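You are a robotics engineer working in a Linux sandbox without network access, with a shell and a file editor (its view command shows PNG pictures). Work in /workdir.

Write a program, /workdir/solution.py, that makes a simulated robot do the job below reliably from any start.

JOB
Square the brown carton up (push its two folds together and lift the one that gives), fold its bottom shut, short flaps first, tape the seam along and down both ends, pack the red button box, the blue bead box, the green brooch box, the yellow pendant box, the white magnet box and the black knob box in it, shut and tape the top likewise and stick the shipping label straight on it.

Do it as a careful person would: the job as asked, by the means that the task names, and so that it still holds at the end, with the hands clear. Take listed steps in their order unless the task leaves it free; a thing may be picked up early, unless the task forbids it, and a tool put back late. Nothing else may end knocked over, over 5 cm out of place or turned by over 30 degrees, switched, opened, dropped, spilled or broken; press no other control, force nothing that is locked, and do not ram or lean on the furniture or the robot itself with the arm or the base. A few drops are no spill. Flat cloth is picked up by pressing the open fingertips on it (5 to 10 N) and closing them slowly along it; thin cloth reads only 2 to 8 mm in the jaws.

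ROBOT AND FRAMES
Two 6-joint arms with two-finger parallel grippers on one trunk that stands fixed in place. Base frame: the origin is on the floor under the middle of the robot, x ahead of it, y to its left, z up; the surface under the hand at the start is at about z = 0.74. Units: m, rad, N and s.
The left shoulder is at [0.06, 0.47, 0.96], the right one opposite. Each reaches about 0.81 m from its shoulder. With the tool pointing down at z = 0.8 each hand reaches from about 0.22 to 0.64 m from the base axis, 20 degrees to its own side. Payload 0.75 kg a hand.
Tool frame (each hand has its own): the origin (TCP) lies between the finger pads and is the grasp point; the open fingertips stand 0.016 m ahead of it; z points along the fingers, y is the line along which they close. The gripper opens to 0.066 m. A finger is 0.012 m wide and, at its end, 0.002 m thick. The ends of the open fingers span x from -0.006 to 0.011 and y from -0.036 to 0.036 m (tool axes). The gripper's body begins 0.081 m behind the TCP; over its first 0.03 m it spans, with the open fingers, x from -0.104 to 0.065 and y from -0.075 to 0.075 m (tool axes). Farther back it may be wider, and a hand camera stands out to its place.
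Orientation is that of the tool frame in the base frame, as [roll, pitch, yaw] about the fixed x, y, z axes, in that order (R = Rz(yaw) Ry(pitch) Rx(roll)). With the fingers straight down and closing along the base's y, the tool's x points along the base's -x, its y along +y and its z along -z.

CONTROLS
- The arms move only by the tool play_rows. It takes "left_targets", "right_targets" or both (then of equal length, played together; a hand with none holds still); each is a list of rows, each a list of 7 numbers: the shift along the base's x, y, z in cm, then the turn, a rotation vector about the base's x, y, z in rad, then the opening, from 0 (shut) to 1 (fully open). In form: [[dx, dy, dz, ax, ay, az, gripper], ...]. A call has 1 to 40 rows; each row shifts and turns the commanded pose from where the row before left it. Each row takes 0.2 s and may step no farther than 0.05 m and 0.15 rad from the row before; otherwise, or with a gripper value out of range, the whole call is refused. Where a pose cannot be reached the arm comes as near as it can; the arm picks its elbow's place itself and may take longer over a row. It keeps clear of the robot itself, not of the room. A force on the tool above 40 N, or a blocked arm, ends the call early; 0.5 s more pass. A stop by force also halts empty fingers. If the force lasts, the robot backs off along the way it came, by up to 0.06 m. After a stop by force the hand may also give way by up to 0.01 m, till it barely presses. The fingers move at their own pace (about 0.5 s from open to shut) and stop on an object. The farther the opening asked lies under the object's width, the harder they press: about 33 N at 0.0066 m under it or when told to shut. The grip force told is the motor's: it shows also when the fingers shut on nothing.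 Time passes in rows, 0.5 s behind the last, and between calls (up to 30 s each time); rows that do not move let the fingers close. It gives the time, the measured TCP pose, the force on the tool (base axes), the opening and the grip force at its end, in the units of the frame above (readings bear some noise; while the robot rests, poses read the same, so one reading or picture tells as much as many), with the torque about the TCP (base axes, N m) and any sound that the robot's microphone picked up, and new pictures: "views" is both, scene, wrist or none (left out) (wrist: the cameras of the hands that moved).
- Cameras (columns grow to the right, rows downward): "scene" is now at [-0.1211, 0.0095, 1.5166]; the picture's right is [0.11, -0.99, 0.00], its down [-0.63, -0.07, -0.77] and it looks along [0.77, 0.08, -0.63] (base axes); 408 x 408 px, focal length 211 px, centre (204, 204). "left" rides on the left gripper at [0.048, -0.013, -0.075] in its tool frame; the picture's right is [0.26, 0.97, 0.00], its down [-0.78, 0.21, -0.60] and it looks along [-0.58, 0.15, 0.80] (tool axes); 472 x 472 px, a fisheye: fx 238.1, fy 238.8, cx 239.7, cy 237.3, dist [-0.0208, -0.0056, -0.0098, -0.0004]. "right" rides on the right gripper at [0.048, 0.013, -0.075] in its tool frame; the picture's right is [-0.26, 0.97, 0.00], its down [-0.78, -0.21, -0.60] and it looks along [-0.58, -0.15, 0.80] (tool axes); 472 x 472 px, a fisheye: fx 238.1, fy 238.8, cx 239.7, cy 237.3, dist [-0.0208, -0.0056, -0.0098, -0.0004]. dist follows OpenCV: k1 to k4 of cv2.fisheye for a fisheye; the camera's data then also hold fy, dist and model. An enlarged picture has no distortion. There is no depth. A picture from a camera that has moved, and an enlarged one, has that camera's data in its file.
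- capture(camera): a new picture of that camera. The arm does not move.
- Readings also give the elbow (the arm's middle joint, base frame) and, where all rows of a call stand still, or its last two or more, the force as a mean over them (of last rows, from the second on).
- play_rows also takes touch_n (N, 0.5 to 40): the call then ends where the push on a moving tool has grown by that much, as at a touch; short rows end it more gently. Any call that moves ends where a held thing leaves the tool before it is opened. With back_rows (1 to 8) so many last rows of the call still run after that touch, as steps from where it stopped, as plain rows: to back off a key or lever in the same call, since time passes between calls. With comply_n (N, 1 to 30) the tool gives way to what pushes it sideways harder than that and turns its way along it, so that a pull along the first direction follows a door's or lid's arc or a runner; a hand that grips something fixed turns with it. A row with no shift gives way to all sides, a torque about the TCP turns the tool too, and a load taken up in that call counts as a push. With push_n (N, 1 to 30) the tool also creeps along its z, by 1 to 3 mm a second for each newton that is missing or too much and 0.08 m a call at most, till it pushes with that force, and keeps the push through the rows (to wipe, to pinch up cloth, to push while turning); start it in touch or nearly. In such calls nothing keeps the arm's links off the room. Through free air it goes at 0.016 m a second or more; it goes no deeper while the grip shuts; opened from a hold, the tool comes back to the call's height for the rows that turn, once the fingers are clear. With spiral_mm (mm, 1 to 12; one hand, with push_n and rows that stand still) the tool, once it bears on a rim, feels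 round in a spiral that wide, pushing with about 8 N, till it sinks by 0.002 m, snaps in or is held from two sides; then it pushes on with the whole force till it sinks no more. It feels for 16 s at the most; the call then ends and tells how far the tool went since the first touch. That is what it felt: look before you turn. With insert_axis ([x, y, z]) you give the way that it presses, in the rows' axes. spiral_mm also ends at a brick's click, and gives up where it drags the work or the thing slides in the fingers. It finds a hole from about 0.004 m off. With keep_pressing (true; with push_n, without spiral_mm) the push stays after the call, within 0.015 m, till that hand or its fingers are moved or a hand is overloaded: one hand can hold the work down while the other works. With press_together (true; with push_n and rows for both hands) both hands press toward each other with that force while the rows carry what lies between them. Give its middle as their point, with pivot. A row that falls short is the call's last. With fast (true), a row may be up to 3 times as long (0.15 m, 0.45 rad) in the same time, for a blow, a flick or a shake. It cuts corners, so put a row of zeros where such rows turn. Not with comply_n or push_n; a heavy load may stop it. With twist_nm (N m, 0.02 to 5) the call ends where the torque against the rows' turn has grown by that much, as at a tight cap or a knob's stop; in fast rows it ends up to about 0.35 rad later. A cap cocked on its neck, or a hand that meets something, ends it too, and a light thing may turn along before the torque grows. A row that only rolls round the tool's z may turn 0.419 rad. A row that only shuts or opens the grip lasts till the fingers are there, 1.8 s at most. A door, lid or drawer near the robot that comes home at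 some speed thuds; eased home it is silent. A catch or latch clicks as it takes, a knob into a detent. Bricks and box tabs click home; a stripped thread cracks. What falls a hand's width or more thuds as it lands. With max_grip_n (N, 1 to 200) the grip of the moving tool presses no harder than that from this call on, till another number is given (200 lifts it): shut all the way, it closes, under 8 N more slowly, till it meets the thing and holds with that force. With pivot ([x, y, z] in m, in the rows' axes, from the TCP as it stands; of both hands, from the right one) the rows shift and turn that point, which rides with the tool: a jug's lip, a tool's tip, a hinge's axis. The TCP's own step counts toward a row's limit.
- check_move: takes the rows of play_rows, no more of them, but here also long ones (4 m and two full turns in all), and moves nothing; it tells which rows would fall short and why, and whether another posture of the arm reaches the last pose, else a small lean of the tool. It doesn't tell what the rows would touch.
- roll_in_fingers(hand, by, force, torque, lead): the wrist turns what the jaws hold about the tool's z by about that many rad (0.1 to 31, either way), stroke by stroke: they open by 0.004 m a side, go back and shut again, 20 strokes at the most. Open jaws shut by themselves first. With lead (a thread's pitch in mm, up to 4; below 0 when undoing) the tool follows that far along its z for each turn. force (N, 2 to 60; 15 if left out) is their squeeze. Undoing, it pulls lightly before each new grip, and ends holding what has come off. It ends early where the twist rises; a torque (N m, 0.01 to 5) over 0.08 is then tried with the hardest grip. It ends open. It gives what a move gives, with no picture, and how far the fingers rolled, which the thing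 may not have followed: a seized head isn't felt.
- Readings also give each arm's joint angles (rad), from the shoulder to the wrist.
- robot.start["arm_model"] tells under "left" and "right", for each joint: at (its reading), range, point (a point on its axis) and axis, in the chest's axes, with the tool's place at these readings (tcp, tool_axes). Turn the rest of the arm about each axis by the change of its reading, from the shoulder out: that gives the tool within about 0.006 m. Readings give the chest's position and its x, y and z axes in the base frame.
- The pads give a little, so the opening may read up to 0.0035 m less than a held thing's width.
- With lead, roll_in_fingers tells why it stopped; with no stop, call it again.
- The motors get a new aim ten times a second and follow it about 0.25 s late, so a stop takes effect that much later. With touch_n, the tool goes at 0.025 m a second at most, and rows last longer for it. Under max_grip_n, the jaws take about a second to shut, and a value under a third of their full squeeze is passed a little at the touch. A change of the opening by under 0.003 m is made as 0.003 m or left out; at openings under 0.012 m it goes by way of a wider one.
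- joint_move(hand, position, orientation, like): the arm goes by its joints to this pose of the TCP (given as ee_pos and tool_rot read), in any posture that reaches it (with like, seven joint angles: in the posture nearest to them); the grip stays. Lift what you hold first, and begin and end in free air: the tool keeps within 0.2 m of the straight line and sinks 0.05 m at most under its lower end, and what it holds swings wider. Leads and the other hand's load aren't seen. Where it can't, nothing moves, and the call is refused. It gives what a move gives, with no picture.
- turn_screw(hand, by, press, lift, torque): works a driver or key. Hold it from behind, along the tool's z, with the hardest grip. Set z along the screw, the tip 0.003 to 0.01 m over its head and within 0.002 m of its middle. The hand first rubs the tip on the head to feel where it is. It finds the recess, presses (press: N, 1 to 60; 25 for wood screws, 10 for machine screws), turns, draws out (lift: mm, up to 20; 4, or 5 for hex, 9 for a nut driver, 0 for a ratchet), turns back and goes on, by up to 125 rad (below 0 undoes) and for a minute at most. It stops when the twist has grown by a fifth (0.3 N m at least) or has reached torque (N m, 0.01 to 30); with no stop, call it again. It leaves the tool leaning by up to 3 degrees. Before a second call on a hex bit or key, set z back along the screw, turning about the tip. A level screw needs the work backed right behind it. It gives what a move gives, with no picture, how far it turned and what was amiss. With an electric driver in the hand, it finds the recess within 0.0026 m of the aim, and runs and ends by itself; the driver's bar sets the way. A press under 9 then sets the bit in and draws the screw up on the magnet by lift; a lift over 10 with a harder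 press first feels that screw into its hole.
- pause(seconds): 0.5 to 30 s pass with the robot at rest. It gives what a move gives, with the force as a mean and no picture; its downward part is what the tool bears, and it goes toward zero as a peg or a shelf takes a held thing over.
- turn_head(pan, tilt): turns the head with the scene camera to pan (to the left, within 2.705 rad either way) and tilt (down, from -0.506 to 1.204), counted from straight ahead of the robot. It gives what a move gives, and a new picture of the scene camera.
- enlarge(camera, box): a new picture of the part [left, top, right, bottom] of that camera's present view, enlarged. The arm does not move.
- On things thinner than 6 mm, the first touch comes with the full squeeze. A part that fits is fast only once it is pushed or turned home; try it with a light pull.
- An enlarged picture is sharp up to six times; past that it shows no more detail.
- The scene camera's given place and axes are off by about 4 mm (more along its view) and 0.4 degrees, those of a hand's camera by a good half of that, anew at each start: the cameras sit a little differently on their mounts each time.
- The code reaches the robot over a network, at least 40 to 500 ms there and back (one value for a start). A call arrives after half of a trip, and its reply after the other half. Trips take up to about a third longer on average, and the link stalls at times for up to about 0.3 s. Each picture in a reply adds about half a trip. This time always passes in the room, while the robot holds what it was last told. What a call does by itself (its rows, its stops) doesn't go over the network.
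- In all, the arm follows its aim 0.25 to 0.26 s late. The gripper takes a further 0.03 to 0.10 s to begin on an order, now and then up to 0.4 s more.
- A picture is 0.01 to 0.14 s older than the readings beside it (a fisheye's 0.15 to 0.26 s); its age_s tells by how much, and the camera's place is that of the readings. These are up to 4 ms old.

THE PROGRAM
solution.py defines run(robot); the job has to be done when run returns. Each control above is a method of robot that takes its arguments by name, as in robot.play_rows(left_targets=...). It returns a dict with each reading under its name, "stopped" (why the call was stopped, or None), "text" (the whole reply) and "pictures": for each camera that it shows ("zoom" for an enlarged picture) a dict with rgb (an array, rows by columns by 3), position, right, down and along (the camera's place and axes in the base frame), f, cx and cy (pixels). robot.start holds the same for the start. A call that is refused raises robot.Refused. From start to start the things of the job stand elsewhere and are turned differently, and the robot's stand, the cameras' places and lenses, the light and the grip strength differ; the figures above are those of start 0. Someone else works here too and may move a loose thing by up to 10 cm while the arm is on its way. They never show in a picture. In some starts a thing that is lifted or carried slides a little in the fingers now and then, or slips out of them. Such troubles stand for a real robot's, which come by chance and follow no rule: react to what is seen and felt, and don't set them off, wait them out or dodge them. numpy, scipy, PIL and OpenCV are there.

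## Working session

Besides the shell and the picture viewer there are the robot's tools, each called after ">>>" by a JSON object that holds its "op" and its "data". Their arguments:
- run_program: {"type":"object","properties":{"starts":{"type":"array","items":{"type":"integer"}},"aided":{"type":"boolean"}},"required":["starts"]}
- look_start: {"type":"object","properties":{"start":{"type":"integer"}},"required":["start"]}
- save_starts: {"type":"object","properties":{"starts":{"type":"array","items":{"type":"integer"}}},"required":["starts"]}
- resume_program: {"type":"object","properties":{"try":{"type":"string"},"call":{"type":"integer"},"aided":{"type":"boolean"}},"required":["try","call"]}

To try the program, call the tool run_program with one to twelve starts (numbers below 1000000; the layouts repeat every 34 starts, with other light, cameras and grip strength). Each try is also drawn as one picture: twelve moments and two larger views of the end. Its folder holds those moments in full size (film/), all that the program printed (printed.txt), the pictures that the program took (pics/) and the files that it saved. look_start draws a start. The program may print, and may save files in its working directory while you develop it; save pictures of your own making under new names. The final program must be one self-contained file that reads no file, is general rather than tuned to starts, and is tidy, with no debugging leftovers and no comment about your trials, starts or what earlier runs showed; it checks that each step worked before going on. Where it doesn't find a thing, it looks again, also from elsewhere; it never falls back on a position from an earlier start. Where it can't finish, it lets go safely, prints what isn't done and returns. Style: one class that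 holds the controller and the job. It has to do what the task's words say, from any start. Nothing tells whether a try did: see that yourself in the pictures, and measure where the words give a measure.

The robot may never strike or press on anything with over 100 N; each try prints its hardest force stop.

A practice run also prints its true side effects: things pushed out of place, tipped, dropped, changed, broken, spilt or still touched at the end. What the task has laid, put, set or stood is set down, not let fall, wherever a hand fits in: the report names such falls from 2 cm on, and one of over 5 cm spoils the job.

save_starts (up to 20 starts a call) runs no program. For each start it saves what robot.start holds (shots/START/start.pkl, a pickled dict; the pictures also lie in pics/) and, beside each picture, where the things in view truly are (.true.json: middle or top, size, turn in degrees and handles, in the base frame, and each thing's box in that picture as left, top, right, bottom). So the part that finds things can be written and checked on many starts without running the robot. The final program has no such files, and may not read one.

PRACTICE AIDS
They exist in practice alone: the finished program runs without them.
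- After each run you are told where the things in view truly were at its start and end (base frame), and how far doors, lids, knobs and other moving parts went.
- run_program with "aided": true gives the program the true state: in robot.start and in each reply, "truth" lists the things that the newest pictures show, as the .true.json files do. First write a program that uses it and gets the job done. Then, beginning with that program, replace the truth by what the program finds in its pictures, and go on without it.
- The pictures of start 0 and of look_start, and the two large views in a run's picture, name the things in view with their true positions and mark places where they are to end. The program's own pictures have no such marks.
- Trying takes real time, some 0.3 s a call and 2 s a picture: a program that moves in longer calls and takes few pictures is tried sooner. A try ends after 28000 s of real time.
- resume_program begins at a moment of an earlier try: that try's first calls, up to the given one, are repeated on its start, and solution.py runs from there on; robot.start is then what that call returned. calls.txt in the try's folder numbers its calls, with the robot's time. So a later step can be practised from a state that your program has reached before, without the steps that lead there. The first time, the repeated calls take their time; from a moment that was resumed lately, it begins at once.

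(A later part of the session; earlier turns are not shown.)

>>> {"op": "run_program", "data": {"starts": [180,181,182,183,184,185,186,187,188,204,205,206], "aided": true}}

```text
start 180: the program ran to its end; ended at 1004 s after 467 calls; force stops 0; side effects: none; picture: runs/095_start180/film.png
truly, at the start (base frame, m): red button box middle [0.337, 0.368, 0.769], turned -85.0 degrees; brown carton inside top [0.392, 0.075, 0.818], turned -94.0 degrees; blue bead box middle [0.34, 0.274, 0.769], turned -92.0 degrees; green brooch box middle [0.427, 0.371, 0.769], turned -87.0 degrees; yellow pendant box middle [0.43, 0.277, 0.769], turned -85.0 degrees; white magnet box middle [0.517, 0.374, 0.769], turned -92.0 degrees; black knob box middle [0.52, 0.28, 0.769], turned -87.0 degrees; shipping label middle [0.449, -0.414, 0.827], turned -88.0 degrees; brown carton back bottom flap middle [0.338, -0.071, 0.751], turned to 0.0 degrees (shut 90.0, open 0.0); brown carton back wall middle [0.424, -0.077, 0.751], turned to 178.0 degrees (shut 90.0, open 0.0); brown carton front bottom flap middle [0.348, 0.078, 0.742], turned to 0.0 degrees (shut 90.0, open 0.0); brown carton left bottom flap middle [0.354, 0.108, 0.748], turned to 0.0 degrees (shut 90.0, open 0.0); brown carton left wall middle [0.436, 0.102, 0.748], turned to 2.0 degrees (shut 90.0, open 0.0); brown carton back top flap middle [0.51, -0.083, 0.751], turned to 0.0 degrees (shut 90.0, open 0.0); brown carton front top flap middle [0.52, 0.066, 0.742], turned to 0.0 degrees (shut 90.0, open 0.0); brown carton left top flap middle [0.518, 0.097, 0.748], turned to 0.0 degrees (shut 90.0, open 0.0)
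truly, at the end (base frame, m): brown carton middle [0.469, 0.0, 0.79], turned -88.0 degrees; shipping label middle [0.365, -0.004, 0.84], turned -178.0 degrees; brown carton right wall middle [0.395, -0.11, 0.79], turned to 88.6 degrees (shut 90.0, open 0.0); brown carton left wall middle [0.389, 0.103, 0.79], turned to 88.6 degrees (shut 90.0, open 0.0); red tape gun middle [0.454, -0.269, 0.781], turned 1.0 degrees; brown carton left top flap middle [0.391, 0.065, 0.834], turned to 89.9 degrees (shut 90.0, open 0.0); brown carton right top flap middle [0.393, -0.072, 0.834], turned to 89.9 degrees (shut 90.0, open 0.0); order board middle [0.429, 0.324, 0.746], turned -88.0 degrees; tape board middle [0.452, -0.342, 0.746], turned -88.0 degrees; brown carton back top flap middle [0.353, -0.006, 0.838], turned to 90.3 degrees (shut 90.0, open 0.0); brown carton front top flap middle [0.43, -0.001, 0.838], turned to 90.2 degrees (shut 90.0, open 0.0); brown carton back wall middle [0.315, -0.007, 0.79], turned to 91.4 degrees (shut 90.0, open 0.0); brown carton back bottom flap middle [0.353, -0.006, 0.742], turned to 90.0 degrees (shut 90.0, open 0.0); label feeder middle [0.475, -0.414, 0.789], turned -88.0 degrees; carton leaflet middle [0.724, 0.055, 0.873], turned -100.0 degrees
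truly, parts that move: brown carton back bottom flap turns from 90 (shut) to 0 (open) degrees: 0 at the start, -1.6 to 90.3 on the way, 90 at the end; brown carton back wall turns from 90 (shut) to 0 (open) degrees: 178 at the start, 45 to 178 on the way, 91.4 at the end; brown carton front bottom flap turns from 90 (shut) to 0 (open) degrees: 0 at the start, -0.3 to 90.3 on the way, 90 at the end; brown carton left bottom flap turns from 90 (shut) to 0 (open) degrees: 0 at the start, 0 to 108.9 on the way, 89.7 at the end; brown carton left wall turns from 90 (shut) to 0 (open) degrees: 2 at the start, 2 to 135 on the way, 88.6 at the end; brown carton back top flap turns from 90 (shut) to 0 (open) degrees: 0 at the start, -69.4 to 90.3 on the way, 90.3 at the end; brown carton front top flap turns from 90 (shut) to 0 (open) degrees: 0 at the start, -68.5 to 90.3 on the way, 90.2 at the end; brown carton left top flap turns from 90 (shut) to 0 (open) degrees: 0 at the start, 0 to 107.2 on the way, 89.9 at the end
t594 AGAIN white magnet box 1
t982 DONE
t1003 END upr [392  -4] phi92 th91 f[90 90 90 90] tilt[0 1 1] age0 real 1346

start 181: the program ran to its end; ended at 1037 s after 504 calls; force stops 0; side effects: none; picture: runs/095_start181/film.png
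truly, at the start (base frame, m): brown carton middle [0.41, 0.029, 0.742], turned -92.0 degrees; red button box middle [0.451, 0.433, 0.769], turned 179.0 degrees; brown carton inside top [0.367, 0.031, 0.818], turned -92.0 degrees; blue bead box middle [0.357, 0.44, 0.769], turned 172.0 degrees; green brooch box middle [0.445, 0.344, 0.769], turned 177.0 degrees; yellow pendant box middle [0.351, 0.35, 0.769], turned 179.0 degrees; white magnet box middle [0.439, 0.254, 0.769], turned 172.0 degrees; black knob box middle [0.345, 0.26, 0.769], turned 177.0 degrees; shipping label middle [0.45, -0.476, 0.827], turned -84.0 degrees; brown carton left bottom flap middle [0.328, 0.063, 0.748], turned to 0.0 degrees (shut 90.0, open 0.0); brown carton front bottom flap middle [0.323, 0.033, 0.742], turned to 0.0 degrees (shut 90.0, open 0.0); brown carton left wall middle [0.411, 0.06, 0.748], turned to 2.0 degrees (shut 90.0, open 0.0); brown carton back bottom flap middle [0.317, -0.117, 0.751], turned to 0.0 degrees (shut 90.0, open 0.0); brown carton back wall middle [0.403, -0.12, 0.751], turned to 178.0 degrees (shut 90.0, open 0.0); brown carton left top flap middle [0.493, 0.056, 0.748], turned to 0.0 degrees (shut 90.0, open 0.0); brown carton front top flap middle [0.496, 0.026, 0.742], turned to 0.0 degrees (shut 90.0, open 0.0)
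truly, at the end (base frame, m): brown carton middle [0.468, 0.0, 0.79], turned -89.0 degrees; shipping label middle [0.369, -0.002, 0.84], turned -179.0 degrees; brown carton left wall middle [0.389, 0.103, 0.79], turned to 87.8 degrees (shut 90.0, open 0.0); brown carton right wall middle [0.394, -0.111, 0.79], turned to 87.8 degrees (shut 90.0, open 0.0); brown carton left top flap middle [0.391, 0.065, 0.834], turned to 89.9 degrees (shut 90.0, open 0.0); brown carton right top flap middle [0.392, -0.072, 0.834], turned to 89.9 degrees (shut 90.0, open 0.0); red tape gun middle [0.448, -0.327, 0.781], turned 7.0 degrees; order board middle [0.398, 0.347, 0.746], turned 176.0 degrees; brown carton front top flap middle [0.43, 0.0, 0.838], turned to 90.2 degrees (shut 90.0, open 0.0); brown carton back top flap middle [0.353, -0.007, 0.838], turned to 90.3 degrees (shut 90.0, open 0.0); brown carton back wall middle [0.315, -0.008, 0.79], turned to 92.2 degrees (shut 90.0, open 0.0); brown carton back bottom flap middle [0.353, -0.007, 0.742], turned to 90.0 degrees (shut 90.0, open 0.0); tape board middle [0.447, -0.404, 0.746], turned -84.0 degrees; label feeder middle [0.476, -0.474, 0.789], turned -84.0 degrees; carton leaflet middle [0.757, 0.067, 0.873], turned -95.0 degrees; orange t-shirt middle [0.659, 0.521, 0.775], its own corners (two of the hem, then the upper outer ends) [[0.579, 0.526, 0.742], [0.656, 0.545, 0.741], [0.676, 0.421, 0.741], [0.599, 0.593, 0.743]], the middle of its top edge [0.752, 0.469, 0.742], 18% lying open
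truly, parts that move: brown carton left bottom flap turns from 90 (shut) to 0 (open) degrees: 0 at the start, 0 to 106.6 on the way, 89.7 at the end; brown carton front bottom flap turns from 90 (shut) to 0 (open) degrees: 0 at the start, 0 to 90.3 on the way, 90 at the end; brown carton left wall turns from 90 (shut) to 0 (open) degrees: 2 at the start, 2 to 135 on the way, 87.8 at the end; brown carton back bottom flap turns from 90 (shut) to 0 (open) degrees: 0 at the start, -1.7 to 90.3 on the way, 90 at the end; brown carton back wall turns from 90 (shut) to 0 (open) degrees: 178 at the start, 45 to 178 on the way, 92.2 at the end; brown carton left top flap turns from 90 (shut) to 0 (open) degrees: 0 at the start, 0 to 108 on the way, 89.9 at the end; brown carton front top flap turns from 90 (shut) to 0 (open) degrees: 0 at the start, -75.6 to 90.3 on the way, 90.2 at the end; brown carton back top flap turns from 90 (shut) to 0 (open) degrees: 0 at the start, -71.4 to 90.3 on the way, 90.3 at the end
t606 STOP stow_box:1843/move stopped in row 3 (left hand): the held thing left the tool; the commanded pose is now the measured one
t606 RETRY stopped in row 3 (left hand): the held thing left the tool; the commanded pose is now the  ['pack_box:1853', 'stow_box:1843']
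t1014 DONE
t1036 END upr [391  -4] phi91 th92 f[90 90 90 90] tilt[0 1 1] age0 real 1383

start 182: the program ran to its end; ended at 1050 s after 558 calls; force stops 0; side effects: none; picture: runs/095_start182/film.png
truly, at the start (base frame, m): brown carton middle [0.466, 0.1, 0.742], turned -90.0 degrees; red button box middle [0.466, 0.54, 0.769], turned 180.0 degrees; brown carton inside top [0.423, 0.1, 0.818], turned -90.0 degrees; blue bead box middle [0.373, 0.546, 0.769], turned 172.0 degrees; green brooch box middle [0.461, 0.45, 0.769], turned 178.0 degrees; yellow pendant box middle [0.367, 0.456, 0.769], turned 180.0 degrees; white magnet box middle [0.455, 0.36, 0.769], turned 172.0 degrees; black knob box middle [0.362, 0.366, 0.769], turned 178.0 degrees; shipping label middle [0.5, -0.407, 0.827], turned -90.0 degrees; brown carton back bottom flap middle [0.379, -0.05, 0.751], turned to 0.0 degrees (shut 90.0, open 0.0); brown carton front bottom flap middle [0.379, 0.1, 0.742], turned to 0.0 degrees (shut 90.0, open 0.0); brown carton left bottom flap middle [0.383, 0.13, 0.748], turned to 0.0 degrees (shut 90.0, open 0.0); brown carton back wall middle [0.466, -0.05, 0.751], turned to 178.0 degrees (shut 90.0, open 0.0); brown carton left wall middle [0.465, 0.13, 0.748], turned to 2.0 degrees (shut 90.0, open 0.0); brown carton back top flap middle [0.552, -0.05, 0.751], turned to 0.0 degrees (shut 90.0, open 0.0); brown carton front top flap middle [0.552, 0.1, 0.742], turned to 0.0 degrees (shut 90.0, open 0.0)
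truly, at the end (base frame, m): brown carton middle [0.477, 0.003, 0.79], turned -88.0 degrees; shipping label middle [0.377, -0.001, 0.84], turned -177.0 degrees; brown carton left wall middle [0.396, 0.105, 0.79], turned to 88.7 degrees (shut 90.0, open 0.0); brown carton right wall middle [0.405, -0.108, 0.79], turned to 88.7 degrees (shut 90.0, open 0.0); brown carton left top flap middle [0.398, 0.067, 0.834], turned to 90.0 degrees (shut 90.0, open 0.0); brown carton right top flap middle [0.403, -0.07, 0.834], turned to 90.0 degrees (shut 90.0, open 0.0); red tape gun middle [0.512, -0.259, 0.781], turned 0.0 degrees; tape board middle [0.505, -0.335, 0.746], turned -90.0 degrees; brown carton front top flap middle [0.439, 0.002, 0.838], turned to 90.3 degrees (shut 90.0, open 0.0); brown carton back top flap middle [0.362, -0.005, 0.838], turned to 90.3 degrees (shut 90.0, open 0.0); brown carton back wall middle [0.324, -0.006, 0.79], turned to 91.3 degrees (shut 90.0, open 0.0); brown carton back bottom flap middle [0.362, -0.005, 0.742], turned to 90.0 degrees (shut 90.0, open 0.0); label feeder middle [0.526, -0.407, 0.789], turned -90.0 degrees; order board middle [0.414, 0.453, 0.746], turned 176.0 degrees; carton leaflet middle [0.765, 0.025, 0.873], turned -90.0 degrees
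truly, parts that move: brown carton back bottom flap turns from 90 (shut) to 0 (open) degrees: 0 at the start, -1.6 to 90.3 on the way, 90 at the end; brown carton front bottom flap turns from 90 (shut) to 0 (open) degrees: 0 at the start, -0.6 to 90.3 on the way, 90 at the end; brown carton left bottom flap turns from 90 (shut) to 0 (open) degrees: 0 at the start, 0 to 106.8 on the way, 89.7 at the end; brown carton back wall turns from 90 (shut) to 0 (open) degrees: 178 at the start, 45 to 178 on the way, 91.3 at the end; brown carton left wall turns from 90 (shut) to 0 (open) degrees: 2 at the start, 2 to 135 on the way, 88.7 at the end; brown carton back top flap turns from 90 (shut) to 0 (open) degrees: 0 at the start, -73.8 to 90.3 on the way, 90.3 at the end; brown carton front top flap turns from 90 (shut) to 0 (open) degrees: 0 at the start, -72.1 to 90.3 on the way, 90.3 at the end; brown carton left top flap turns from 90 (shut) to 0 (open) degrees: 0 at the start, 0 to 107.5 on the way, 90 at the end
t537 STOP stow_box:1833/approach_carton stopped in row 1 (left hand): the held thing left the tool; the commanded pose is now the measured one
t537 RETRY stopped in row 1 (left hand): the held thing left the tool; the commanded pose is now the  ['pack_box:1853', 'stow_box:1833']
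t768 STOP fetch_gun:1489/travel stopped in row 6 (right hand): the held thing left the tool; the commanded pose is now the measured one
t768 RETRY stopped in row 6 (right hand): the held thing left the tool; the commanded pose is now the ['lay_tape:1630', 'fetch_gun:1489']
t1032 DONE
t1050 END upr [400  -2] phi92 th91 f[90 90 90 90] tilt[0 1 1] age0 real 1401

start 183: the program ran to its end; ended at 953 s after 497 calls; force stops 1, the hardest at 54 N; side effects: none; picture: runs/095_start183/film.png
truly, at the start (base frame, m): brown carton middle [0.387, 0.061, 0.742], turned -72.0 degrees; red button box middle [0.388, 0.477, 0.769], turned -176.0 degrees; brown carton inside top [0.347, 0.048, 0.818], turned -72.0 degrees; blue bead box middle [0.294, 0.475, 0.769], turned 177.0 degrees; green brooch box middle [0.389, 0.387, 0.769], turned -178.0 degrees; yellow pendant box middle [0.295, 0.385, 0.769], turned -176.0 degrees; white magnet box middle [0.391, 0.297, 0.769], turned 177.0 degrees; black knob box middle [0.297, 0.295, 0.769], turned -178.0 degrees; shipping label middle [0.397, -0.475, 0.827], turned -94.0 degrees; brown carton left bottom flap middle [0.299, 0.065, 0.748], turned to 0.0 degrees (shut 90.0, open 0.0); brown carton front bottom flap middle [0.305, 0.035, 0.742], turned to 0.0 degrees (shut 90.0, open 0.0); brown carton left wall middle [0.378, 0.09, 0.748], turned to 2.0 degrees (shut 90.0, open 0.0); brown carton back bottom flap middle [0.35, -0.108, 0.751], turned to 0.0 degrees (shut 90.0, open 0.0); brown carton back wall middle [0.432, -0.082, 0.751], turned to 178.0 degrees (shut 90.0, open 0.0); brown carton left top flap middle [0.457, 0.115, 0.748], turned to 0.0 degrees (shut 90.0, open 0.0); brown carton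 front top flap middle [0.469, 0.087, 0.742], turned to 0.0 degrees (shut 90.0, open 0.0)
truly, at the end (base frame, m): brown carton middle [0.469, -0.001, 0.79], turned -88.0 degrees; shipping label middle [0.367, -0.004, 0.84], turned -179.0 degrees; brown carton right wall middle [0.395, -0.112, 0.79], turned to 88.6 degrees (shut 90.0, open 0.0); brown carton left wall middle [0.389, 0.102, 0.79], turned to 88.6 degrees (shut 90.0, open 0.0); brown carton left top flap middle [0.391, 0.064, 0.834], turned to 89.9 degrees (shut 90.0, open 0.0); brown carton right top flap middle [0.393, -0.074, 0.834], turned to 89.9 degrees (shut 90.0, open 0.0); red tape gun middle [0.415, -0.332, 0.781], turned -3.0 degrees; brown carton front top flap middle [0.43, -0.002, 0.838], turned to 90.2 degrees (shut 90.0, open 0.0); brown carton back top flap middle [0.353, -0.008, 0.838], turned to 90.3 degrees (shut 90.0, open 0.0); brown carton back wall middle [0.315, -0.009, 0.79], turned to 91.4 degrees (shut 90.0, open 0.0); tape board middle [0.406, -0.404, 0.746], turned -94.0 degrees; order board middle [0.342, 0.386, 0.746], turned -179.0 degrees; brown carton back bottom flap middle [0.353, -0.008, 0.742], turned to 90.0 degrees (shut 90.0, open 0.0); label feeder middle [0.423, -0.477, 0.789], turned -94.0 degrees; carton leaflet middle [0.724, -0.006, 0.873], turned -98.0 degrees; orange t-shirt middle [0.609, 0.521, 0.775], its own corners (two of the hem, then the upper outer ends) [[0.529, 0.526, 0.742], [0.606, 0.545, 0.741], [0.626, 0.422, 0.741], [0.549, 0.593, 0.743]], the middle of its top edge [0.702, 0.469, 0.742], 18% lying open
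truly, parts that move: brown carton left bottom flap turns from 90 (shut) to 0 (open) degrees: 0 at the start, 0 to 107.6 on the way, 89.7 at the end; brown carton front bottom flap turns from 90 (shut) to 0 (open) degrees: 0 at the start, -0.6 to 90.3 on the way, 90 at the end; brown carton left wall turns from 90 (shut) to 0 (open) degrees: 2 at the start, 2 to 135 on the way, 88.6 at the end; brown carton back bottom flap turns from 90 (shut) to 0 (open) degrees: 0 at the start, -1.7 to 90.3 on the way, 90 at the end; brown carton back wall turns from 90 (shut) to 0 (open) degrees: 178 at the start, 45 to 178 on the way, 91.4 at the end; brown carton left top flap turns from 90 (shut) to 0 (open) degrees: 0 at the start, 0 to 110.4 on the way, 89.9 at the end; brown carton front top flap turns from 90 (shut) to 0 (open) degrees: 0 at the start, -68.6 to 90.3 on the way, 90.2 at the end; brown carton back top flap turns from 90 (shut) to 0 (open) degrees: 0 at the start, -68.4 to 90.3 on the way, 90.3 at the end
t464 STOP pick_box:1759/move stopped in row 6 (left hand): the force on the tool passed its limit at 54 N (the readings are from after the stop); the commanded pose is now the mea
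t464 RETRY stopped in row 6 (left hand): the force on the tool passed its limit at 54 N (the readings ['pack_box:1851', 'fetch_box:1821']
t933 DONE
t952 END upr [392  -5] phi92 th91 f[90 90 90 90] tilt[1 1 1] age0 real 1263

start 184: the program ran to its end; ended at 937 s after 504 calls; force stops 0; side effects: none; picture: runs/095_start184/film.png
truly, at the start (base frame, m): red button box middle [0.491, 0.257, 0.769], turned 97.0 degrees; brown carton inside top [0.422, 0.017, 0.818], turned -90.0 degrees; blue bead box middle [0.484, 0.351, 0.769], turned 90.0 degrees; green brooch box middle [0.401, 0.251, 0.769], turned 95.0 degrees; yellow pendant box middle [0.395, 0.345, 0.769], turned 97.0 degrees; white magnet box middle [0.311, 0.245, 0.769], turned 90.0 degrees; black knob box middle [0.305, 0.339, 0.769], turned 95.0 degrees; shipping label middle [0.466, -0.467, 0.827], turned -90.0 degrees; brown carton left bottom flap middle [0.382, 0.048, 0.748], turned to 0.0 degrees (shut 90.0, open 0.0); brown carton front bottom flap middle [0.378, 0.017, 0.742], turned to 0.0 degrees (shut 90.0, open 0.0); brown carton back bottom flap middle [0.377, -0.132, 0.751], turned to 0.0 degrees (shut 90.0, open 0.0); brown carton left wall middle [0.464, 0.047, 0.748], turned to 2.0 degrees (shut 90.0, open 0.0); order board middle [0.398, 0.298, 0.746], turned 94.0 degrees; brown carton back wall middle [0.463, -0.133, 0.751], turned to 178.0 degrees (shut 90.0, open 0.0); brown carton left top flap middle [0.547, 0.047, 0.748], turned to 0.0 degrees (shut 90.0, open 0.0); brown carton front top flap middle [0.551, 0.016, 0.742], turned to 0.0 degrees (shut 90.0, open 0.0)
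truly, at the end (base frame, m): brown carton middle [0.464, -0.001, 0.79], turned -88.0 degrees; shipping label middle [0.365, -0.004, 0.84], turned -179.0 degrees; brown carton right wall middle [0.39, -0.112, 0.79], turned to 88.4 degrees (shut 90.0, open 0.0); brown carton left wall middle [0.385, 0.102, 0.79], turned to 88.4 degrees (shut 90.0, open 0.0); brown carton right top flap middle [0.389, -0.074, 0.834], turned to 89.9 degrees (shut 90.0, open 0.0); brown carton left top flap middle [0.387, 0.064, 0.834], turned to 89.9 degrees (shut 90.0, open 0.0); order board middle [0.398, 0.298, 0.746], turned 94.0 degrees; red tape gun middle [0.481, -0.324, 0.781], turned -3.0 degrees; brown carton back top flap middle [0.349, -0.008, 0.838], turned to 90.2 degrees (shut 90.0, open 0.0); brown carton front top flap middle [0.426, -0.002, 0.838], turned to 90.2 degrees (shut 90.0, open 0.0); brown carton back wall middle [0.311, -0.009, 0.79], turned to 91.6 degrees (shut 90.0, open 0.0); brown carton back bottom flap middle [0.349, -0.008, 0.742], turned to 90.0 degrees (shut 90.0, open 0.0); tape board middle [0.471, -0.395, 0.746], turned -90.0 degrees; label feeder middle [0.491, -0.468, 0.789], turned -90.0 degrees; orange t-shirt middle [0.659, 0.521, 0.775], its own corners (two of the hem, then the upper outer ends) [[0.579, 0.526, 0.742], [0.656, 0.545, 0.741], [0.676, 0.421, 0.741], [0.599, 0.593, 0.743]], the middle of its top edge [0.752, 0.469, 0.742], 18% lying open; carton leaflet middle [0.827, 0.092, 0.873], turned -94.0 degrees
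truly, parts that move: brown carton left bottom flap turns from 90 (shut) to 0 (open) degrees: 0 at the start, 0 to 110.1 on the way, 89.7 at the end; brown carton front bottom flap turns from 90 (shut) to 0 (open) degrees: 0 at the start, -0.2 to 90.3 on the way, 90 at the end; brown carton back bottom flap turns from 90 (shut) to 0 (open) degrees: 0 at the start, -1.8 to 90.3 on the way, 90 at the end; brown carton left wall turns from 90 (shut) to 0 (open) degrees: 2 at the start, 2 to 135 on the way, 88.4 at the end; brown carton back wall turns from 90 (shut) to 0 (open) degrees: 178 at the start, 45 to 178 on the way, 91.6 at the end; brown carton left top flap turns from 90 (shut) to 0 (open) degrees: 0 at the start, 0 to 104.1 on the way, 89.9 at the end; brown carton front top flap turns from 90 (shut) to 0 (open) degrees: 0 at the start, -68.9 to 90.3 on the way, 90.2 at the end; brown carton back top flap turns from 90 (shut) to 0 (open) degrees: 0 at the start, -76.3 to 90.3 on the way, 90.2 at the end
t918 DONE
t936 END upr [388  -5] phi91 th92 f[90 90 90 90] tilt[1 1 1] age0 real 1315

start 185: the program ran to its end; ended at 1205 s after 515 calls; force stops 0; side effects: none; picture: runs/095_start185/film.png
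truly, at the start (base frame, m): brown carton middle [0.42, 0.195, 0.742], turned -104.0 degrees; red button box middle [0.373, 0.4, 0.769], turned 2.0 degrees; brown carton inside top [0.379, 0.206, 0.818], turned -104.0 degrees; blue bead box middle [0.467, 0.4, 0.769], turned -5.0 degrees; green brooch box middle [0.373, 0.49, 0.769], turned 0.0 degrees; yellow pendant box middle [0.467, 0.49, 0.769], turned 2.0 degrees; white magnet box middle [0.374, 0.58, 0.769], turned -5.0 degrees; black knob box middle [0.468, 0.58, 0.769], turned 0.0 degrees; shipping label middle [0.479, -0.375, 0.827], turned -88.0 degrees; brown carton back bottom flap middle [0.299, 0.071, 0.751], turned to 0.0 degrees (shut 90.0, open 0.0); brown carton back wall middle [0.383, 0.05, 0.751], turned to 178.0 degrees (shut 90.0, open 0.0); order board middle [0.42, 0.49, 0.746], turned -1.0 degrees; brown carton back top flap middle [0.467, 0.029, 0.751], turned to 0.0 degrees (shut 90.0, open 0.0); brown carton front bottom flap middle [0.336, 0.217, 0.742], turned to 0.0 degrees (shut 90.0, open 0.0); brown carton left bottom flap middle [0.348, 0.245, 0.748], turned to 0.0 degrees (shut 90.0, open 0.0); brown carton left wall middle [0.428, 0.224, 0.748], turned to 2.0 degrees (shut 90.0, open 0.0)
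truly, at the end (base frame, m): brown carton middle [0.459, 0.001, 0.79], turned -89.0 degrees; shipping label middle [0.36, -0.001, 0.84], turned -179.0 degrees; brown carton left wall middle [0.38, 0.105, 0.79], turned to 88.3 degrees (shut 90.0, open 0.0); brown carton right wall middle [0.384, -0.109, 0.79], turned to 88.3 degrees (shut 90.0, open 0.0); brown carton left top flap middle [0.382, 0.067, 0.834], turned to 90.0 degrees (shut 90.0, open 0.0); brown carton right top flap middle [0.382, -0.071, 0.834], turned to 90.0 degrees (shut 90.0, open 0.0); red tape gun middle [0.484, -0.231, 0.781], turned 0.0 degrees; tape board middle [0.482, -0.303, 0.746], turned -88.0 degrees; brown carton front top flap middle [0.421, 0.001, 0.838], turned to 90.2 degrees (shut 90.0, open 0.0); brown carton back top flap middle [0.344, -0.005, 0.838], turned to 90.3 degrees (shut 90.0, open 0.0); brown carton back wall middle [0.305, -0.006, 0.79], turned to 91.7 degrees (shut 90.0, open 0.0); label feeder middle [0.505, -0.375, 0.789], turned -88.0 degrees; brown carton back bottom flap middle [0.344, -0.005, 0.742], turned to 90.0 degrees (shut 90.0, open 0.0); carton leaflet middle [0.691, 0.169, 0.873], turned -100.0 degrees; order board middle [0.421, 0.49, 0.746], turned 0.0 degrees
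truly, parts that move: brown carton back bottom flap turns from 90 (shut) to 0 (open) degrees: 0 at the start, -1.6 to 90.3 on the way, 90 at the end; brown carton back wall turns from 90 (shut) to 0 (open) degrees: 178 at the start, 45 to 178 on the way, 91.7 at the end; brown carton back top flap turns from 90 (shut) to 0 (open) degrees: 0 at the start, -66.4 to 90.3 on the way, 90.3 at the end; brown carton front bottom flap turns from 90 (shut) to 0 (open) degrees: 0 at the start, -0.1 to 90.3 on the way, 90 at the end; brown carton left bottom flap turns from 90 (shut) to 0 (open) degrees: 0 at the start, 0 to 110.3 on the way, 89.7 at the end; brown carton left wall turns from 90 (shut) to 0 (open) degrees: 2 at the start, 2 to 135 on the way, 88.3 at the end; brown carton left top flap turns from 90 (shut) to 0 (open) degrees: 0 at the start, 0 to 109.5 on the way, 90 at the end; brown carton front top flap turns from 90 (shut) to 0 (open) degrees: 0 at the start, -72.8 to 90.3 on the way, 90.2 at the end
t632 AGAIN blue bead box 1
t1177 DONE
t1203 END upr [382  -2] phi91 th92 f[90 90 90 90] tilt[0 1 1] age0 real 1529

start 186: the program ran to its end; ended at 1045 s after 520 calls; force stops 0; side effects: none; picture: runs/095_start186/film.png
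truly, at the start (base frame, m): brown carton middle [0.428, 0.102, 0.742], turned -81.0 degrees; red button box middle [0.384, 0.389, 0.769], turned -85.0 degrees; brown carton inside top [0.386, 0.096, 0.818], turned -81.0 degrees; blue bead box middle [0.387, 0.295, 0.769], turned -92.0 degrees; green brooch box middle [0.474, 0.392, 0.769], turned -87.0 degrees; yellow pendant box middle [0.477, 0.298, 0.769], turned -85.0 degrees; white magnet box middle [0.564, 0.396, 0.769], turned -92.0 degrees; black knob box middle [0.567, 0.302, 0.769], turned -87.0 degrees; shipping label middle [0.477, -0.406, 0.827], turned -88.0 degrees; brown carton back bottom flap middle [0.366, -0.059, 0.751], turned to 0.0 degrees (shut 90.0, open 0.0); brown carton front bottom flap middle [0.342, 0.089, 0.742], turned to 0.0 degrees (shut 90.0, open 0.0); brown carton left bottom flap middle [0.341, 0.119, 0.748], turned to 0.0 degrees (shut 90.0, open 0.0); brown carton back wall middle [0.451, -0.046, 0.751], turned to 178.0 degrees (shut 90.0, open 0.0); brown carton left wall middle [0.423, 0.132, 0.748], turned to 2.0 degrees (shut 90.0, open 0.0); brown carton back top flap middle [0.536, -0.032, 0.751], turned to 0.0 degrees (shut 90.0, open 0.0); brown carton front top flap middle [0.513, 0.116, 0.742], turned to 0.0 degrees (shut 90.0, open 0.0)
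truly, at the end (base frame, m): brown carton middle [0.463, -0.005, 0.79], turned -89.0 degrees; shipping label middle [0.358, -0.006, 0.84], turned -179.0 degrees; brown carton right wall middle [0.388, -0.115, 0.79], turned to 88.2 degrees (shut 90.0, open 0.0); brown carton left wall middle [0.384, 0.099, 0.79], turned to 88.2 degrees (shut 90.0, open 0.0); brown carton right top flap middle [0.386, -0.077, 0.834], turned to 89.9 degrees (shut 90.0, open 0.0); brown carton left top flap middle [0.386, 0.061, 0.834], turned to 89.9 degrees (shut 90.0, open 0.0); red tape gun middle [0.482, -0.257, 0.781], turned 2.0 degrees; tape board middle [0.48, -0.334, 0.746], turned -88.0 degrees; brown carton back top flap middle [0.347, -0.011, 0.838], turned to 90.2 degrees (shut 90.0, open 0.0); brown carton front top flap middle [0.425, -0.005, 0.838], turned to 90.2 degrees (shut 90.0, open 0.0); order board middle [0.475, 0.345, 0.746], turned -88.0 degrees; brown carton back wall middle [0.309, -0.012, 0.79], turned to 91.8 degrees (shut 90.0, open 0.0); label feeder middle [0.503, -0.405, 0.789], turned -88.0 degrees; carton leaflet middle [0.781, 0.037, 0.873], turned -94.0 degrees
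truly, parts that move: brown carton back bottom flap turns from 90 (shut) to 0 (open) degrees: 0 at the start, -3.9 to 90.3 on the way, 90 at the end; brown carton front bottom flap turns from 90 (shut) to 0 (open) degrees: 0 at the start, -8.8 to 90.3 on the way, 90 at the end; brown carton left bottom flap turns from 90 (shut) to 0 (open) degrees: 0 at the start, 0 to 106.5 on the way, 89.7 at the end; brown carton back wall turns from 90 (shut) to 0 (open) degrees: 178 at the start, 45 to 178 on the way, 91.8 at the end; brown carton left wall turns from 90 (shut) to 0 (open) degrees: 2 at the start, 2 to 135 on the way, 88.2 at the end; brown carton back top flap turns from 90 (shut) to 0 (open) degrees: 0 at the start, -73.2 to 90.3 on the way, 90.2 at the end; brown carton front top flap turns from 90 (shut) to 0 (open) degrees: 0 at the start, -68.3 to 90.3 on the way, 90.2 at the end; brown carton left top flap turns from 90 (shut) to 0 (open) degrees: 0 at the start, 0 to 106.3 on the way, 89.9 at the end
t196 RETRY the left flap does not fold ['shut_end:1452', 'fold_flaps:1352']
t1024 DONE
t1045 END upr [386  -8] phi91 th92 f[90 90 90 90] tilt[0 1 1] age0 real 1429

start 187: the program ran to its end; ended at 993 s after 467 calls; force stops 0; side effects: pendant box was dropped, not set down; picture: runs/095_start187/film.png
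truly, at the start (base frame, m): brown carton middle [0.385, 0.132, 0.742], turned -87.0 degrees; red button box middle [0.359, 0.423, 0.769], turned -87.0 degrees; brown carton inside top [0.343, 0.13, 0.818], turned -87.0 degrees; blue bead box middle [0.359, 0.329, 0.769], turned -94.0 degrees; green brooch box middle [0.449, 0.423, 0.769], turned -89.0 degrees; yellow pendant box middle [0.449, 0.329, 0.769], turned -87.0 degrees; white magnet box middle [0.539, 0.423, 0.769], turned -94.0 degrees; black knob box middle [0.539, 0.329, 0.769], turned -89.0 degrees; shipping label middle [0.427, -0.361, 0.827], turned -91.0 degrees; brown carton back bottom flap middle [0.305, -0.022, 0.751], turned to 0.0 degrees (shut 90.0, open 0.0); brown carton front bottom flap middle [0.299, 0.128, 0.742], turned to 0.0 degrees (shut 90.0, open 0.0); brown carton left bottom flap middle [0.301, 0.158, 0.748], turned to 0.0 degrees (shut 90.0, open 0.0); brown carton back wall middle [0.392, -0.018, 0.751], turned to 178.0 degrees (shut 90.0, open 0.0); brown carton left wall middle [0.383, 0.162, 0.748], turned to 2.0 degrees (shut 90.0, open 0.0); order board middle [0.449, 0.376, 0.746], turned -90.0 degrees; brown carton back top flap middle [0.478, -0.014, 0.751], turned to 0.0 degrees (shut 90.0, open 0.0)
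truly, at the end (base frame, m): brown carton middle [0.464, -0.003, 0.79], turned -88.0 degrees; shipping label middle [0.36, -0.01, 0.84], turned -178.0 degrees; red tape gun middle [0.44, -0.214, 0.781], turned 1.0 degrees; brown carton left wall middle [0.383, 0.099, 0.79], turned to 88.5 degrees (shut 90.0, open 0.0); brown carton right wall middle [0.391, -0.114, 0.79], turned to 88.5 degrees (shut 90.0, open 0.0); brown carton left top flap middle [0.385, 0.061, 0.834], turned to 90.0 degrees (shut 90.0, open 0.0); brown carton right top flap middle [0.388, -0.076, 0.834], turned to 90.0 degrees (shut 90.0, open 0.0); tape board middle [0.433, -0.29, 0.746], turned -91.0 degrees; label feeder middle [0.453, -0.362, 0.789], turned -91.0 degrees; brown carton back top flap middle [0.348, -0.011, 0.838], turned to 90.3 degrees (shut 90.0, open 0.0); brown carton front top flap middle [0.425, -0.004, 0.838], turned to 90.3 degrees (shut 90.0, open 0.0); brown carton back wall middle [0.31, -0.012, 0.79], turned to 91.5 degrees (shut 90.0, open 0.0); order board middle [0.449, 0.376, 0.746], turned -90.0 degrees; brown carton back bottom flap middle [0.348, -0.011, 0.742], turned to 90.0 degrees (shut 90.0, open 0.0); carton leaflet middle [0.772, 0.147, 0.873], turned -84.0 degrees
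truly, parts that move: brown carton back bottom flap turns from 90 (shut) to 0 (open) degrees: 0 at the start, -1.7 to 90.3 on the way, 90 at the end; brown carton front bottom flap turns from 90 (shut) to 0 (open) degrees: 0 at the start, -0.5 to 90.3 on the way, 90 at the end; brown carton left bottom flap turns from 90 (shut) to 0 (open) degrees: 0 at the start, 0 to 108.4 on the way, 89.7 at the end; brown carton back wall turns from 90 (shut) to 0 (open) degrees: 178 at the start, 45 to 178 on the way, 91.5 at the end; brown carton left wall turns from 90 (shut) to 0 (open) degrees: 2 at the start, 2 to 135 on the way, 88.5 at the end; brown carton back top flap turns from 90 (shut) to 0 (open) degrees: 0 at the start, -71.5 to 90.3 on the way, 90.3 at the end; brown carton left top flap turns from 90 (shut) to 0 (open) degrees: 0 at the start, 0 to 108.6 on the way, 90 at the end; brown carton front top flap turns from 90 (shut) to 0 (open) degrees: 0 at the start, -68.5 to 90.3 on the way, 90.3 at the end
t968 DONE
t992 END upr [387  -8] phi92 th92 f[90 90 90 90] tilt[0 1 1] age0 real 1349

start 188: the program ran to its end; ended at 942 s after 481 calls; force stops 0; side effects: none; picture: runs/095_start188/film.png
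truly, at the start (base frame, m): brown carton middle [0.39, -0.022, 0.742], turned -69.0 degrees; red button box middle [0.359, 0.305, 0.769], turned -88.0 degrees; brown carton inside top [0.351, -0.037, 0.818], turned -69.0 degrees; blue bead box middle [0.357, 0.211, 0.769], turned -95.0 degrees; green brooch box middle [0.449, 0.304, 0.769], turned -90.0 degrees; yellow pendant box middle [0.447, 0.21, 0.769], turned -88.0 degrees; white magnet box middle [0.538, 0.302, 0.769], turned -95.0 degrees; black knob box middle [0.537, 0.208, 0.769], turned -90.0 degrees; shipping label middle [0.449, -0.525, 0.827], turned -85.0 degrees; brown carton left bottom flap middle [0.302, -0.023, 0.748], turned to 0.0 degrees (shut 90.0, open 0.0); brown carton front bottom flap middle [0.31, -0.053, 0.742], turned to 0.0 degrees (shut 90.0, open 0.0); order board middle [0.448, 0.257, 0.746], turned -91.0 degrees; brown carton left wall middle [0.38, 0.006, 0.748], turned to 2.0 degrees (shut 90.0, open 0.0); brown carton back bottom flap middle [0.363, -0.193, 0.751], turned to 0.0 degrees (shut 90.0, open 0.0); brown carton back wall middle [0.443, -0.162, 0.751], turned to 178.0 degrees (shut 90.0, open 0.0); brown carton left top flap middle [0.457, 0.035, 0.748], turned to 0.0 degrees (shut 90.0, open 0.0)
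truly, at the end (base frame, m): brown carton middle [0.47, -0.001, 0.79], turned -87.0 degrees; shipping label middle [0.37, -0.006, 0.84], turned -178.0 degrees; brown carton right wall middle [0.398, -0.114, 0.79], turned to 88.5 degrees (shut 90.0, open 0.0); brown carton left wall middle [0.387, 0.1, 0.79], turned to 88.5 degrees (shut 90.0, open 0.0); brown carton left top flap middle [0.39, 0.062, 0.834], turned to 89.9 degrees (shut 90.0, open 0.0); brown carton right top flap middle [0.396, -0.076, 0.834], turned to 89.9 degrees (shut 90.0, open 0.0); order board middle [0.448, 0.257, 0.746], turned -91.0 degrees; red tape gun middle [0.438, -0.376, 0.781], turned 5.0 degrees; brown carton front top flap middle [0.431, -0.003, 0.838], turned to 90.2 degrees (shut 90.0, open 0.0); brown carton back top flap middle [0.354, -0.011, 0.838], turned to 90.3 degrees (shut 90.0, open 0.0); brown carton back wall middle [0.316, -0.013, 0.79], turned to 91.5 degrees (shut 90.0, open 0.0); brown carton back bottom flap middle [0.354, -0.011, 0.742], turned to 90.0 degrees (shut 90.0, open 0.0); tape board middle [0.447, -0.452, 0.746], turned -85.0 degrees; label feeder middle [0.475, -0.522, 0.789], turned -85.0 degrees; carton leaflet middle [0.732, -0.046, 0.873], turned -88.0 degrees; orange t-shirt middle [0.659, 0.471, 0.775], its own corners (two of the hem, then the upper outer ends) [[0.579, 0.476, 0.742], [0.656, 0.495, 0.741], [0.676, 0.371, 0.741], [0.599, 0.543, 0.743]], the middle of its top edge [0.752, 0.419, 0.742], 18% lying open
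truly, parts that move: brown carton left bottom flap turns from 90 (shut) to 0 (open) degrees: 0 at the start, 0 to 109.2 on the way, 89.7 at the end; brown carton front bottom flap turns from 90 (shut) to 0 (open) degrees: 0 at the start, 0 to 90.3 on the way, 90 at the end; brown carton left wall turns from 90 (shut) to 0 (open) degrees: 2 at the start, 2 to 135 on the way, 88.5 at the end; brown carton back bottom flap turns from 90 (shut) to 0 (open) degrees: 0 at the start, -1.6 to 90.3 on the way, 90 at the end; brown carton back wall turns from 90 (shut) to 0 (open) degrees: 178 at the start, 45 to 178 on the way, 91.5 at the end; brown carton left top flap turns from 90 (shut) to 0 (open) degrees: 0 at the start, 0 to 106.2 on the way, 89.9 at the end; brown carton front top flap turns from 90 (shut) to 0 (open) degrees: 0 at the start, -67.3 to 90.3 on the way, 90.2 at the end; brown carton back top flap turns from 90 (shut) to 0 (open) degrees: 0 at the start, -71.1 to 90.3 on the way, 90.3 at the end
t922 DONE
t942 END upr [393  -7] phi93 th92 f[90 90 90 90] tilt[1 0 1] age0 real 1280

start 204: the program ran to its end; ended at 987 s after 476 calls; force stops 0; side effects: none; picture: runs/095_start204/film.png
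truly, at the start (base frame, m): red button box middle [0.393, 0.474, 0.769], turned -82.0 degrees; brown carton inside top [0.462, 0.195, 0.818], turned -105.0 degrees; blue bead box middle [0.402, 0.381, 0.769], turned -89.0 degrees; green brooch box middle [0.483, 0.483, 0.769], turned -84.0 degrees; yellow pendant box middle [0.492, 0.389, 0.769], turned -82.0 degrees; white magnet box middle [0.572, 0.491, 0.769], turned -89.0 degrees; black knob box middle [0.581, 0.398, 0.769], turned -84.0 degrees; shipping label middle [0.493, -0.32, 0.827], turned -87.0 degrees; brown carton back bottom flap middle [0.381, 0.062, 0.751], turned to 0.0 degrees (shut 90.0, open 0.0); brown carton back wall middle [0.464, 0.039, 0.751], turned to 178.0 degrees (shut 90.0, open 0.0); brown carton front bottom flap middle [0.419, 0.206, 0.742], turned to 0.0 degrees (shut 90.0, open 0.0); brown carton left bottom flap middle [0.431, 0.234, 0.748], turned to 0.0 degrees (shut 90.0, open 0.0); brown carton back top flap middle [0.548, 0.017, 0.751], turned to 0.0 degrees (shut 90.0, open 0.0); brown carton left wall middle [0.511, 0.213, 0.748], turned to 2.0 degrees (shut 90.0, open 0.0); red tape gun middle [0.49, -0.173, 0.781], turned 3.0 degrees; order board middle [0.487, 0.436, 0.746], turned -85.0 degrees
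truly, at the end (base frame, m): brown carton middle [0.472, 0.03, 0.79], turned -87.0 degrees; shipping label middle [0.367, 0.021, 0.84], turned -177.0 degrees; brown carton left wall middle [0.389, 0.131, 0.79], turned to 88.5 degrees (shut 90.0, open 0.0); brown carton right wall middle [0.402, -0.083, 0.79], turned to 88.5 degrees (shut 90.0, open 0.0); brown carton right top flap middle [0.399, -0.045, 0.834], turned to 90.0 degrees (shut 90.0, open 0.0); brown carton left top flap middle [0.392, 0.093, 0.834], turned to 90.0 degrees (shut 90.0, open 0.0); red tape gun middle [0.496, -0.176, 0.781], turned 3.0 degrees; tape board middle [0.493, -0.251, 0.746], turned -87.0 degrees; brown carton back top flap middle [0.357, 0.02, 0.838], turned to 90.3 degrees (shut 90.0, open 0.0); brown carton front top flap middle [0.434, 0.028, 0.838], turned to 90.2 degrees (shut 90.0, open 0.0); label feeder middle [0.519, -0.32, 0.789], turned -87.0 degrees; brown carton back wall middle [0.319, 0.018, 0.79], turned to 91.5 degrees (shut 90.0, open 0.0); brown carton back bottom flap middle [0.357, 0.02, 0.742], turned to 90.0 degrees (shut 90.0, open 0.0); order board middle [0.487, 0.436, 0.746], turned -85.0 degrees; carton leaflet middle [0.785, 0.11, 0.873], turned -88.0 degrees
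truly, parts that move: brown carton back bottom flap turns from 90 (shut) to 0 (open) degrees: 0 at the start, -1.6 to 90.3 on the way, 90 at the end; brown carton back wall turns from 90 (shut) to 0 (open) degrees: 178 at the start, 45 to 178 on the way, 91.5 at the end; brown carton front bottom flap turns from 90 (shut) to 0 (open) degrees: 0 at the start, -0.7 to 90.3 on the way, 90 at the end; brown carton left bottom flap turns from 90 (shut) to 0 (open) degrees: 0 at the start, 0 to 107.9 on the way, 89.7 at the end; brown carton back top flap turns from 90 (shut) to 0 (open) degrees: 0 at the start, -69.4 to 90.3 on the way, 90.3 at the end; brown carton left wall turns from 90 (shut) to 0 (open) degrees: 2 at the start, 2 to 135 on the way, 88.5 at the end; brown carton right wall turns from 90 (shut) to 0 (open) degrees: 2 at the start, 2 to 92.4 on the way, 88.5 at the end; brown carton left top flap turns from 90 (shut) to 0 (open) degrees: 0 at the start, 0 to 107.5 on the way, 90 at the end
t506 AGAIN blue bead box 1
t965 DONE
t987 END upr [395  24] phi93 th92 f[90 90 90 90] tilt[0 1 1] age0 real 1303

start 205: the program ran to its end; ended at 1261 s after 548 calls; force stops 0; side effects: none; picture: runs/095_start205/film.png
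truly, at the start (base frame, m): red button box middle [0.468, 0.457, 0.769], turned -177.0 degrees; brown carton inside top [0.414, 0.095, 0.818], turned -122.0 degrees; blue bead box middle [0.374, 0.457, 0.769], turned 176.0 degrees; green brooch box middle [0.468, 0.367, 0.769], turned -179.0 degrees; yellow pendant box middle [0.374, 0.367, 0.769], turned -177.0 degrees; white magnet box middle [0.467, 0.277, 0.769], turned 176.0 degrees; black knob box middle [0.373, 0.277, 0.769], turned -179.0 degrees; shipping label middle [0.445, -0.469, 0.827], turned -86.0 degrees; brown carton back bottom flap middle [0.297, -0.01, 0.751], turned to 0.0 degrees (shut 90.0, open 0.0); brown carton back wall middle [0.371, -0.055, 0.751], turned to 178.0 degrees (shut 90.0, open 0.0); brown carton front bottom flap middle [0.376, 0.118, 0.742], turned to 0.0 degrees (shut 90.0, open 0.0); brown carton left bottom flap middle [0.395, 0.141, 0.748], turned to 0.0 degrees (shut 90.0, open 0.0); brown carton left wall middle [0.465, 0.098, 0.748], turned to 2.0 degrees (shut 90.0, open 0.0); brown carton back top flap middle [0.444, -0.1, 0.751], turned to 0.0 degrees (shut 90.0, open 0.0); brown carton front top flap middle [0.523, 0.027, 0.742], turned to 0.0 degrees (shut 90.0, open 0.0); brown carton left top flap middle [0.535, 0.055, 0.748], turned to 0.0 degrees (shut 90.0, open 0.0)
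truly, at the end (base frame, m): brown carton middle [0.466, 0.004, 0.79], turned -88.0 degrees; shipping label middle [0.363, -0.003, 0.84], turned -176.0 degrees; brown carton right wall middle [0.393, -0.108, 0.79], turned to 88.3 degrees (shut 90.0, open 0.0); brown carton left wall middle [0.386, 0.106, 0.79], turned to 88.3 degrees (shut 90.0, open 0.0); brown carton right top flap middle [0.391, -0.07, 0.834], turned to 89.9 degrees (shut 90.0, open 0.0); brown carton left top flap middle [0.388, 0.068, 0.834], turned to 89.9 degrees (shut 90.0, open 0.0); red tape gun middle [0.448, -0.322, 0.781], turned 4.0 degrees; order board middle [0.42, 0.367, 0.746], turned 180.0 degrees; brown carton back top flap middle [0.351, -0.004, 0.838], turned to 90.3 degrees (shut 90.0, open 0.0); brown carton front top flap middle [0.428, 0.003, 0.838], turned to 90.2 degrees (shut 90.0, open 0.0); brown carton back wall middle [0.313, -0.006, 0.79], turned to 91.7 degrees (shut 90.0, open 0.0); brown carton back bottom flap middle [0.351, -0.004, 0.742], turned to 90.0 degrees (shut 90.0, open 0.0); tape board middle [0.445, -0.397, 0.746], turned -86.0 degrees; label feeder middle [0.471, -0.467, 0.789], turned -86.0 degrees; carton leaflet middle [0.734, 0.074, 0.873], turned -99.0 degrees; orange t-shirt middle [0.659, 0.521, 0.775], its own corners (two of the hem, then the upper outer ends) [[0.579, 0.526, 0.742], [0.656, 0.545, 0.741], [0.676, 0.421, 0.741], [0.599, 0.593, 0.743]], the middle of its top edge [0.752, 0.469, 0.742], 18% lying open
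truly, parts that move: brown carton back bottom flap turns from 90 (shut) to 0 (open) degrees: 0 at the start, -3 to 90.3 on the way, 90 at the end; brown carton back wall turns from 90 (shut) to 0 (open) degrees: 178 at the start, 45 to 178 on the way, 91.7 at the end; brown carton front bottom flap turns from 90 (shut) to 0 (open) degrees: 0 at the start, -8.9 to 90.3 on the way, 90 at the end; brown carton left bottom flap turns from 90 (shut) to 0 (open) degrees: 0 at the start, 0 to 107 on the way, 89.7 at the end; brown carton left wall turns from 90 (shut) to 0 (open) degrees: 2 at the start, 2 to 135 on the way, 88.3 at the end; brown carton back top flap turns from 90 (shut) to 0 (open) degrees: 0 at the start, -74.6 to 90.3 on the way, 90.3 at the end; brown carton front top flap turns from 90 (shut) to 0 (open) degrees: 0 at the start, -73.2 to 90.3 on the way, 90.2 at the end; brown carton left top flap turns from 90 (shut) to 0 (open) degrees: 0 at the start, 0 to 110.1 on the way, 89.9 at the end
t229 RETRY the left flap does not fold ['shut_end:1452', 'fold_flaps:1352']
t615 RETRY the red button box is not in the hand ['pack_box:1851', 'fetch_box:1821']
t1234 DONE
t1260 END upr [390  -1] phi92 th92 f[90 90 90 90] tilt[1 1 1] age0 real 1590

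start 206: the program ran to its end; ended at 291 s after 127 calls; force stops 1, the hardest at 40 N; side effects: none; picture: runs/095_start206/film.png
truly, at the start (base frame, m): brown carton middle [0.409, 0.036, 0.742], turned -67.0 degrees; red button box middle [0.307, 0.333, 0.769], turned -86.0 degrees; brown carton inside top [0.37, 0.019, 0.818], turned -67.0 degrees; blue bead box middle [0.309, 0.239, 0.769], turned -93.0 degrees; green brooch box middle [0.397, 0.334, 0.769], turned -88.0 degrees; yellow pendant box middle [0.399, 0.24, 0.769], turned -86.0 degrees; white magnet box middle [0.487, 0.336, 0.769], turned -93.0 degrees; black knob box middle [0.489, 0.242, 0.769], turned -88.0 degrees; shipping label middle [0.413, -0.472, 0.827], turned -87.0 degrees; brown carton front bottom flap middle [0.33, 0.002, 0.742], turned to 0.0 degrees (shut 90.0, open 0.0); brown carton left bottom flap middle [0.321, 0.031, 0.748], turned to 0.0 degrees (shut 90.0, open 0.0); brown carton back bottom flap middle [0.389, -0.136, 0.751], turned to 0.0 degrees (shut 90.0, open 0.0); brown carton left wall middle [0.397, 0.064, 0.748], turned to 2.0 degrees (shut 90.0, open 0.0); brown carton back wall middle [0.468, -0.102, 0.751], turned to 178.0 degrees (shut 90.0, open 0.0); order board middle [0.398, 0.287, 0.746], turned -89.0 degrees; brown carton left top flap middle [0.472, 0.096, 0.748], turned to 0.0 degrees (shut 90.0, open 0.0)
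truly, at the end (base frame, m): brown carton middle [0.347, 0.055, 0.864], turned -121.0 degrees; red button box middle [0.307, 0.333, 0.769], turned -86.0 degrees; brown carton inside top [0.413, 0.015, 0.906], turned -121.0 degrees; blue bead box middle [0.309, 0.239, 0.769], turned -93.0 degrees; green brooch box middle [0.397, 0.334, 0.769], turned -88.0 degrees; yellow pendant box middle [0.399, 0.24, 0.769], turned -86.0 degrees; white magnet box middle [0.487, 0.336, 0.769], turned -93.0 degrees; black knob box middle [0.489, 0.242, 0.769], turned -88.0 degrees; shipping label middle [0.413, -0.472, 0.827], turned -87.0 degrees; brown carton right bottom flap middle [0.351, -0.086, 0.946], turned to -0.2 degrees (shut 90.0, open 0.0); brown carton right wall middle [0.351, -0.086, 0.864], turned to 81.5 degrees (shut 90.0, open 0.0); brown carton back bottom flap middle [0.467, -0.043, 0.95], turned to -1.4 degrees (shut 90.0, open 0.0); brown carton left bottom flap middle [0.462, 0.097, 0.946], turned to 0.1 degrees (shut 90.0, open 0.0); brown carton front bottom flap middle [0.347, 0.055, 0.95], turned to -0.2 degrees (shut 90.0, open 0.0); red tape gun middle [0.408, -0.324, 0.781], turned 3.0 degrees; brown carton back wall middle [0.466, -0.043, 0.864], turned to 98.5 degrees (shut 90.0, open 0.0)
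truly, parts that move: brown carton front bottom flap turns from 90 (shut) to 0 (open) degrees: 0 at the start, -0.2 to 0 on the way, -0.2 at the end; brown carton left bottom flap turns from 90 (shut) to 0 (open) degrees: 0 at the start, 0 to 0.1 on the way, 0.1 at the end; brown carton back bottom flap turns from 90 (shut) to 0 (open) degrees: 0 at the start, -1.8 to 0.2 on the way, -1.4 at the end; brown carton left wall turns from 90 (shut) to 0 (open) degrees: 2 at the start, 2 to 125.3 on the way, 81.5 at the end; brown carton back wall turns from 90 (shut) to 0 (open) degrees: 178 at the start, 54.7 to 178 on the way, 98.5 at the end; brown carton left top flap turns from 90 (shut) to 0 (open) degrees: 0 at the start, 0 to 0.1 on the way, 0.1 at the end; brown carton front top flap turns from 90 (shut) to 0 (open) degrees: 0 at the start, 0 to 0.9 on the way, 0.9 at the end; brown carton back top flap turns from 90 (shut) to 0 (open) degrees: 0 at the start, 0 to 0.2 on the way, 0.2 at the end
t218 STOP overbend:1233/push_both stopped in row 27 (left hand): the force on the tool passed its limit at 40 N (the readings are from after the stop); the commanded pose is now the me
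t218 RETRY stopped in row 27 (left hand): the force on the tool passed its limit at 40 N (the reading ['square_up:1261', 'crack_open:1227']
t290 FAILED 2 RuntimeError('the carton cannot be found') ['seek_carton:2138', 'seek_carton:1137'] inv [407   6] phi59 th82 f[ 0  0 -1  0] tilt[0 1 1] age0
```

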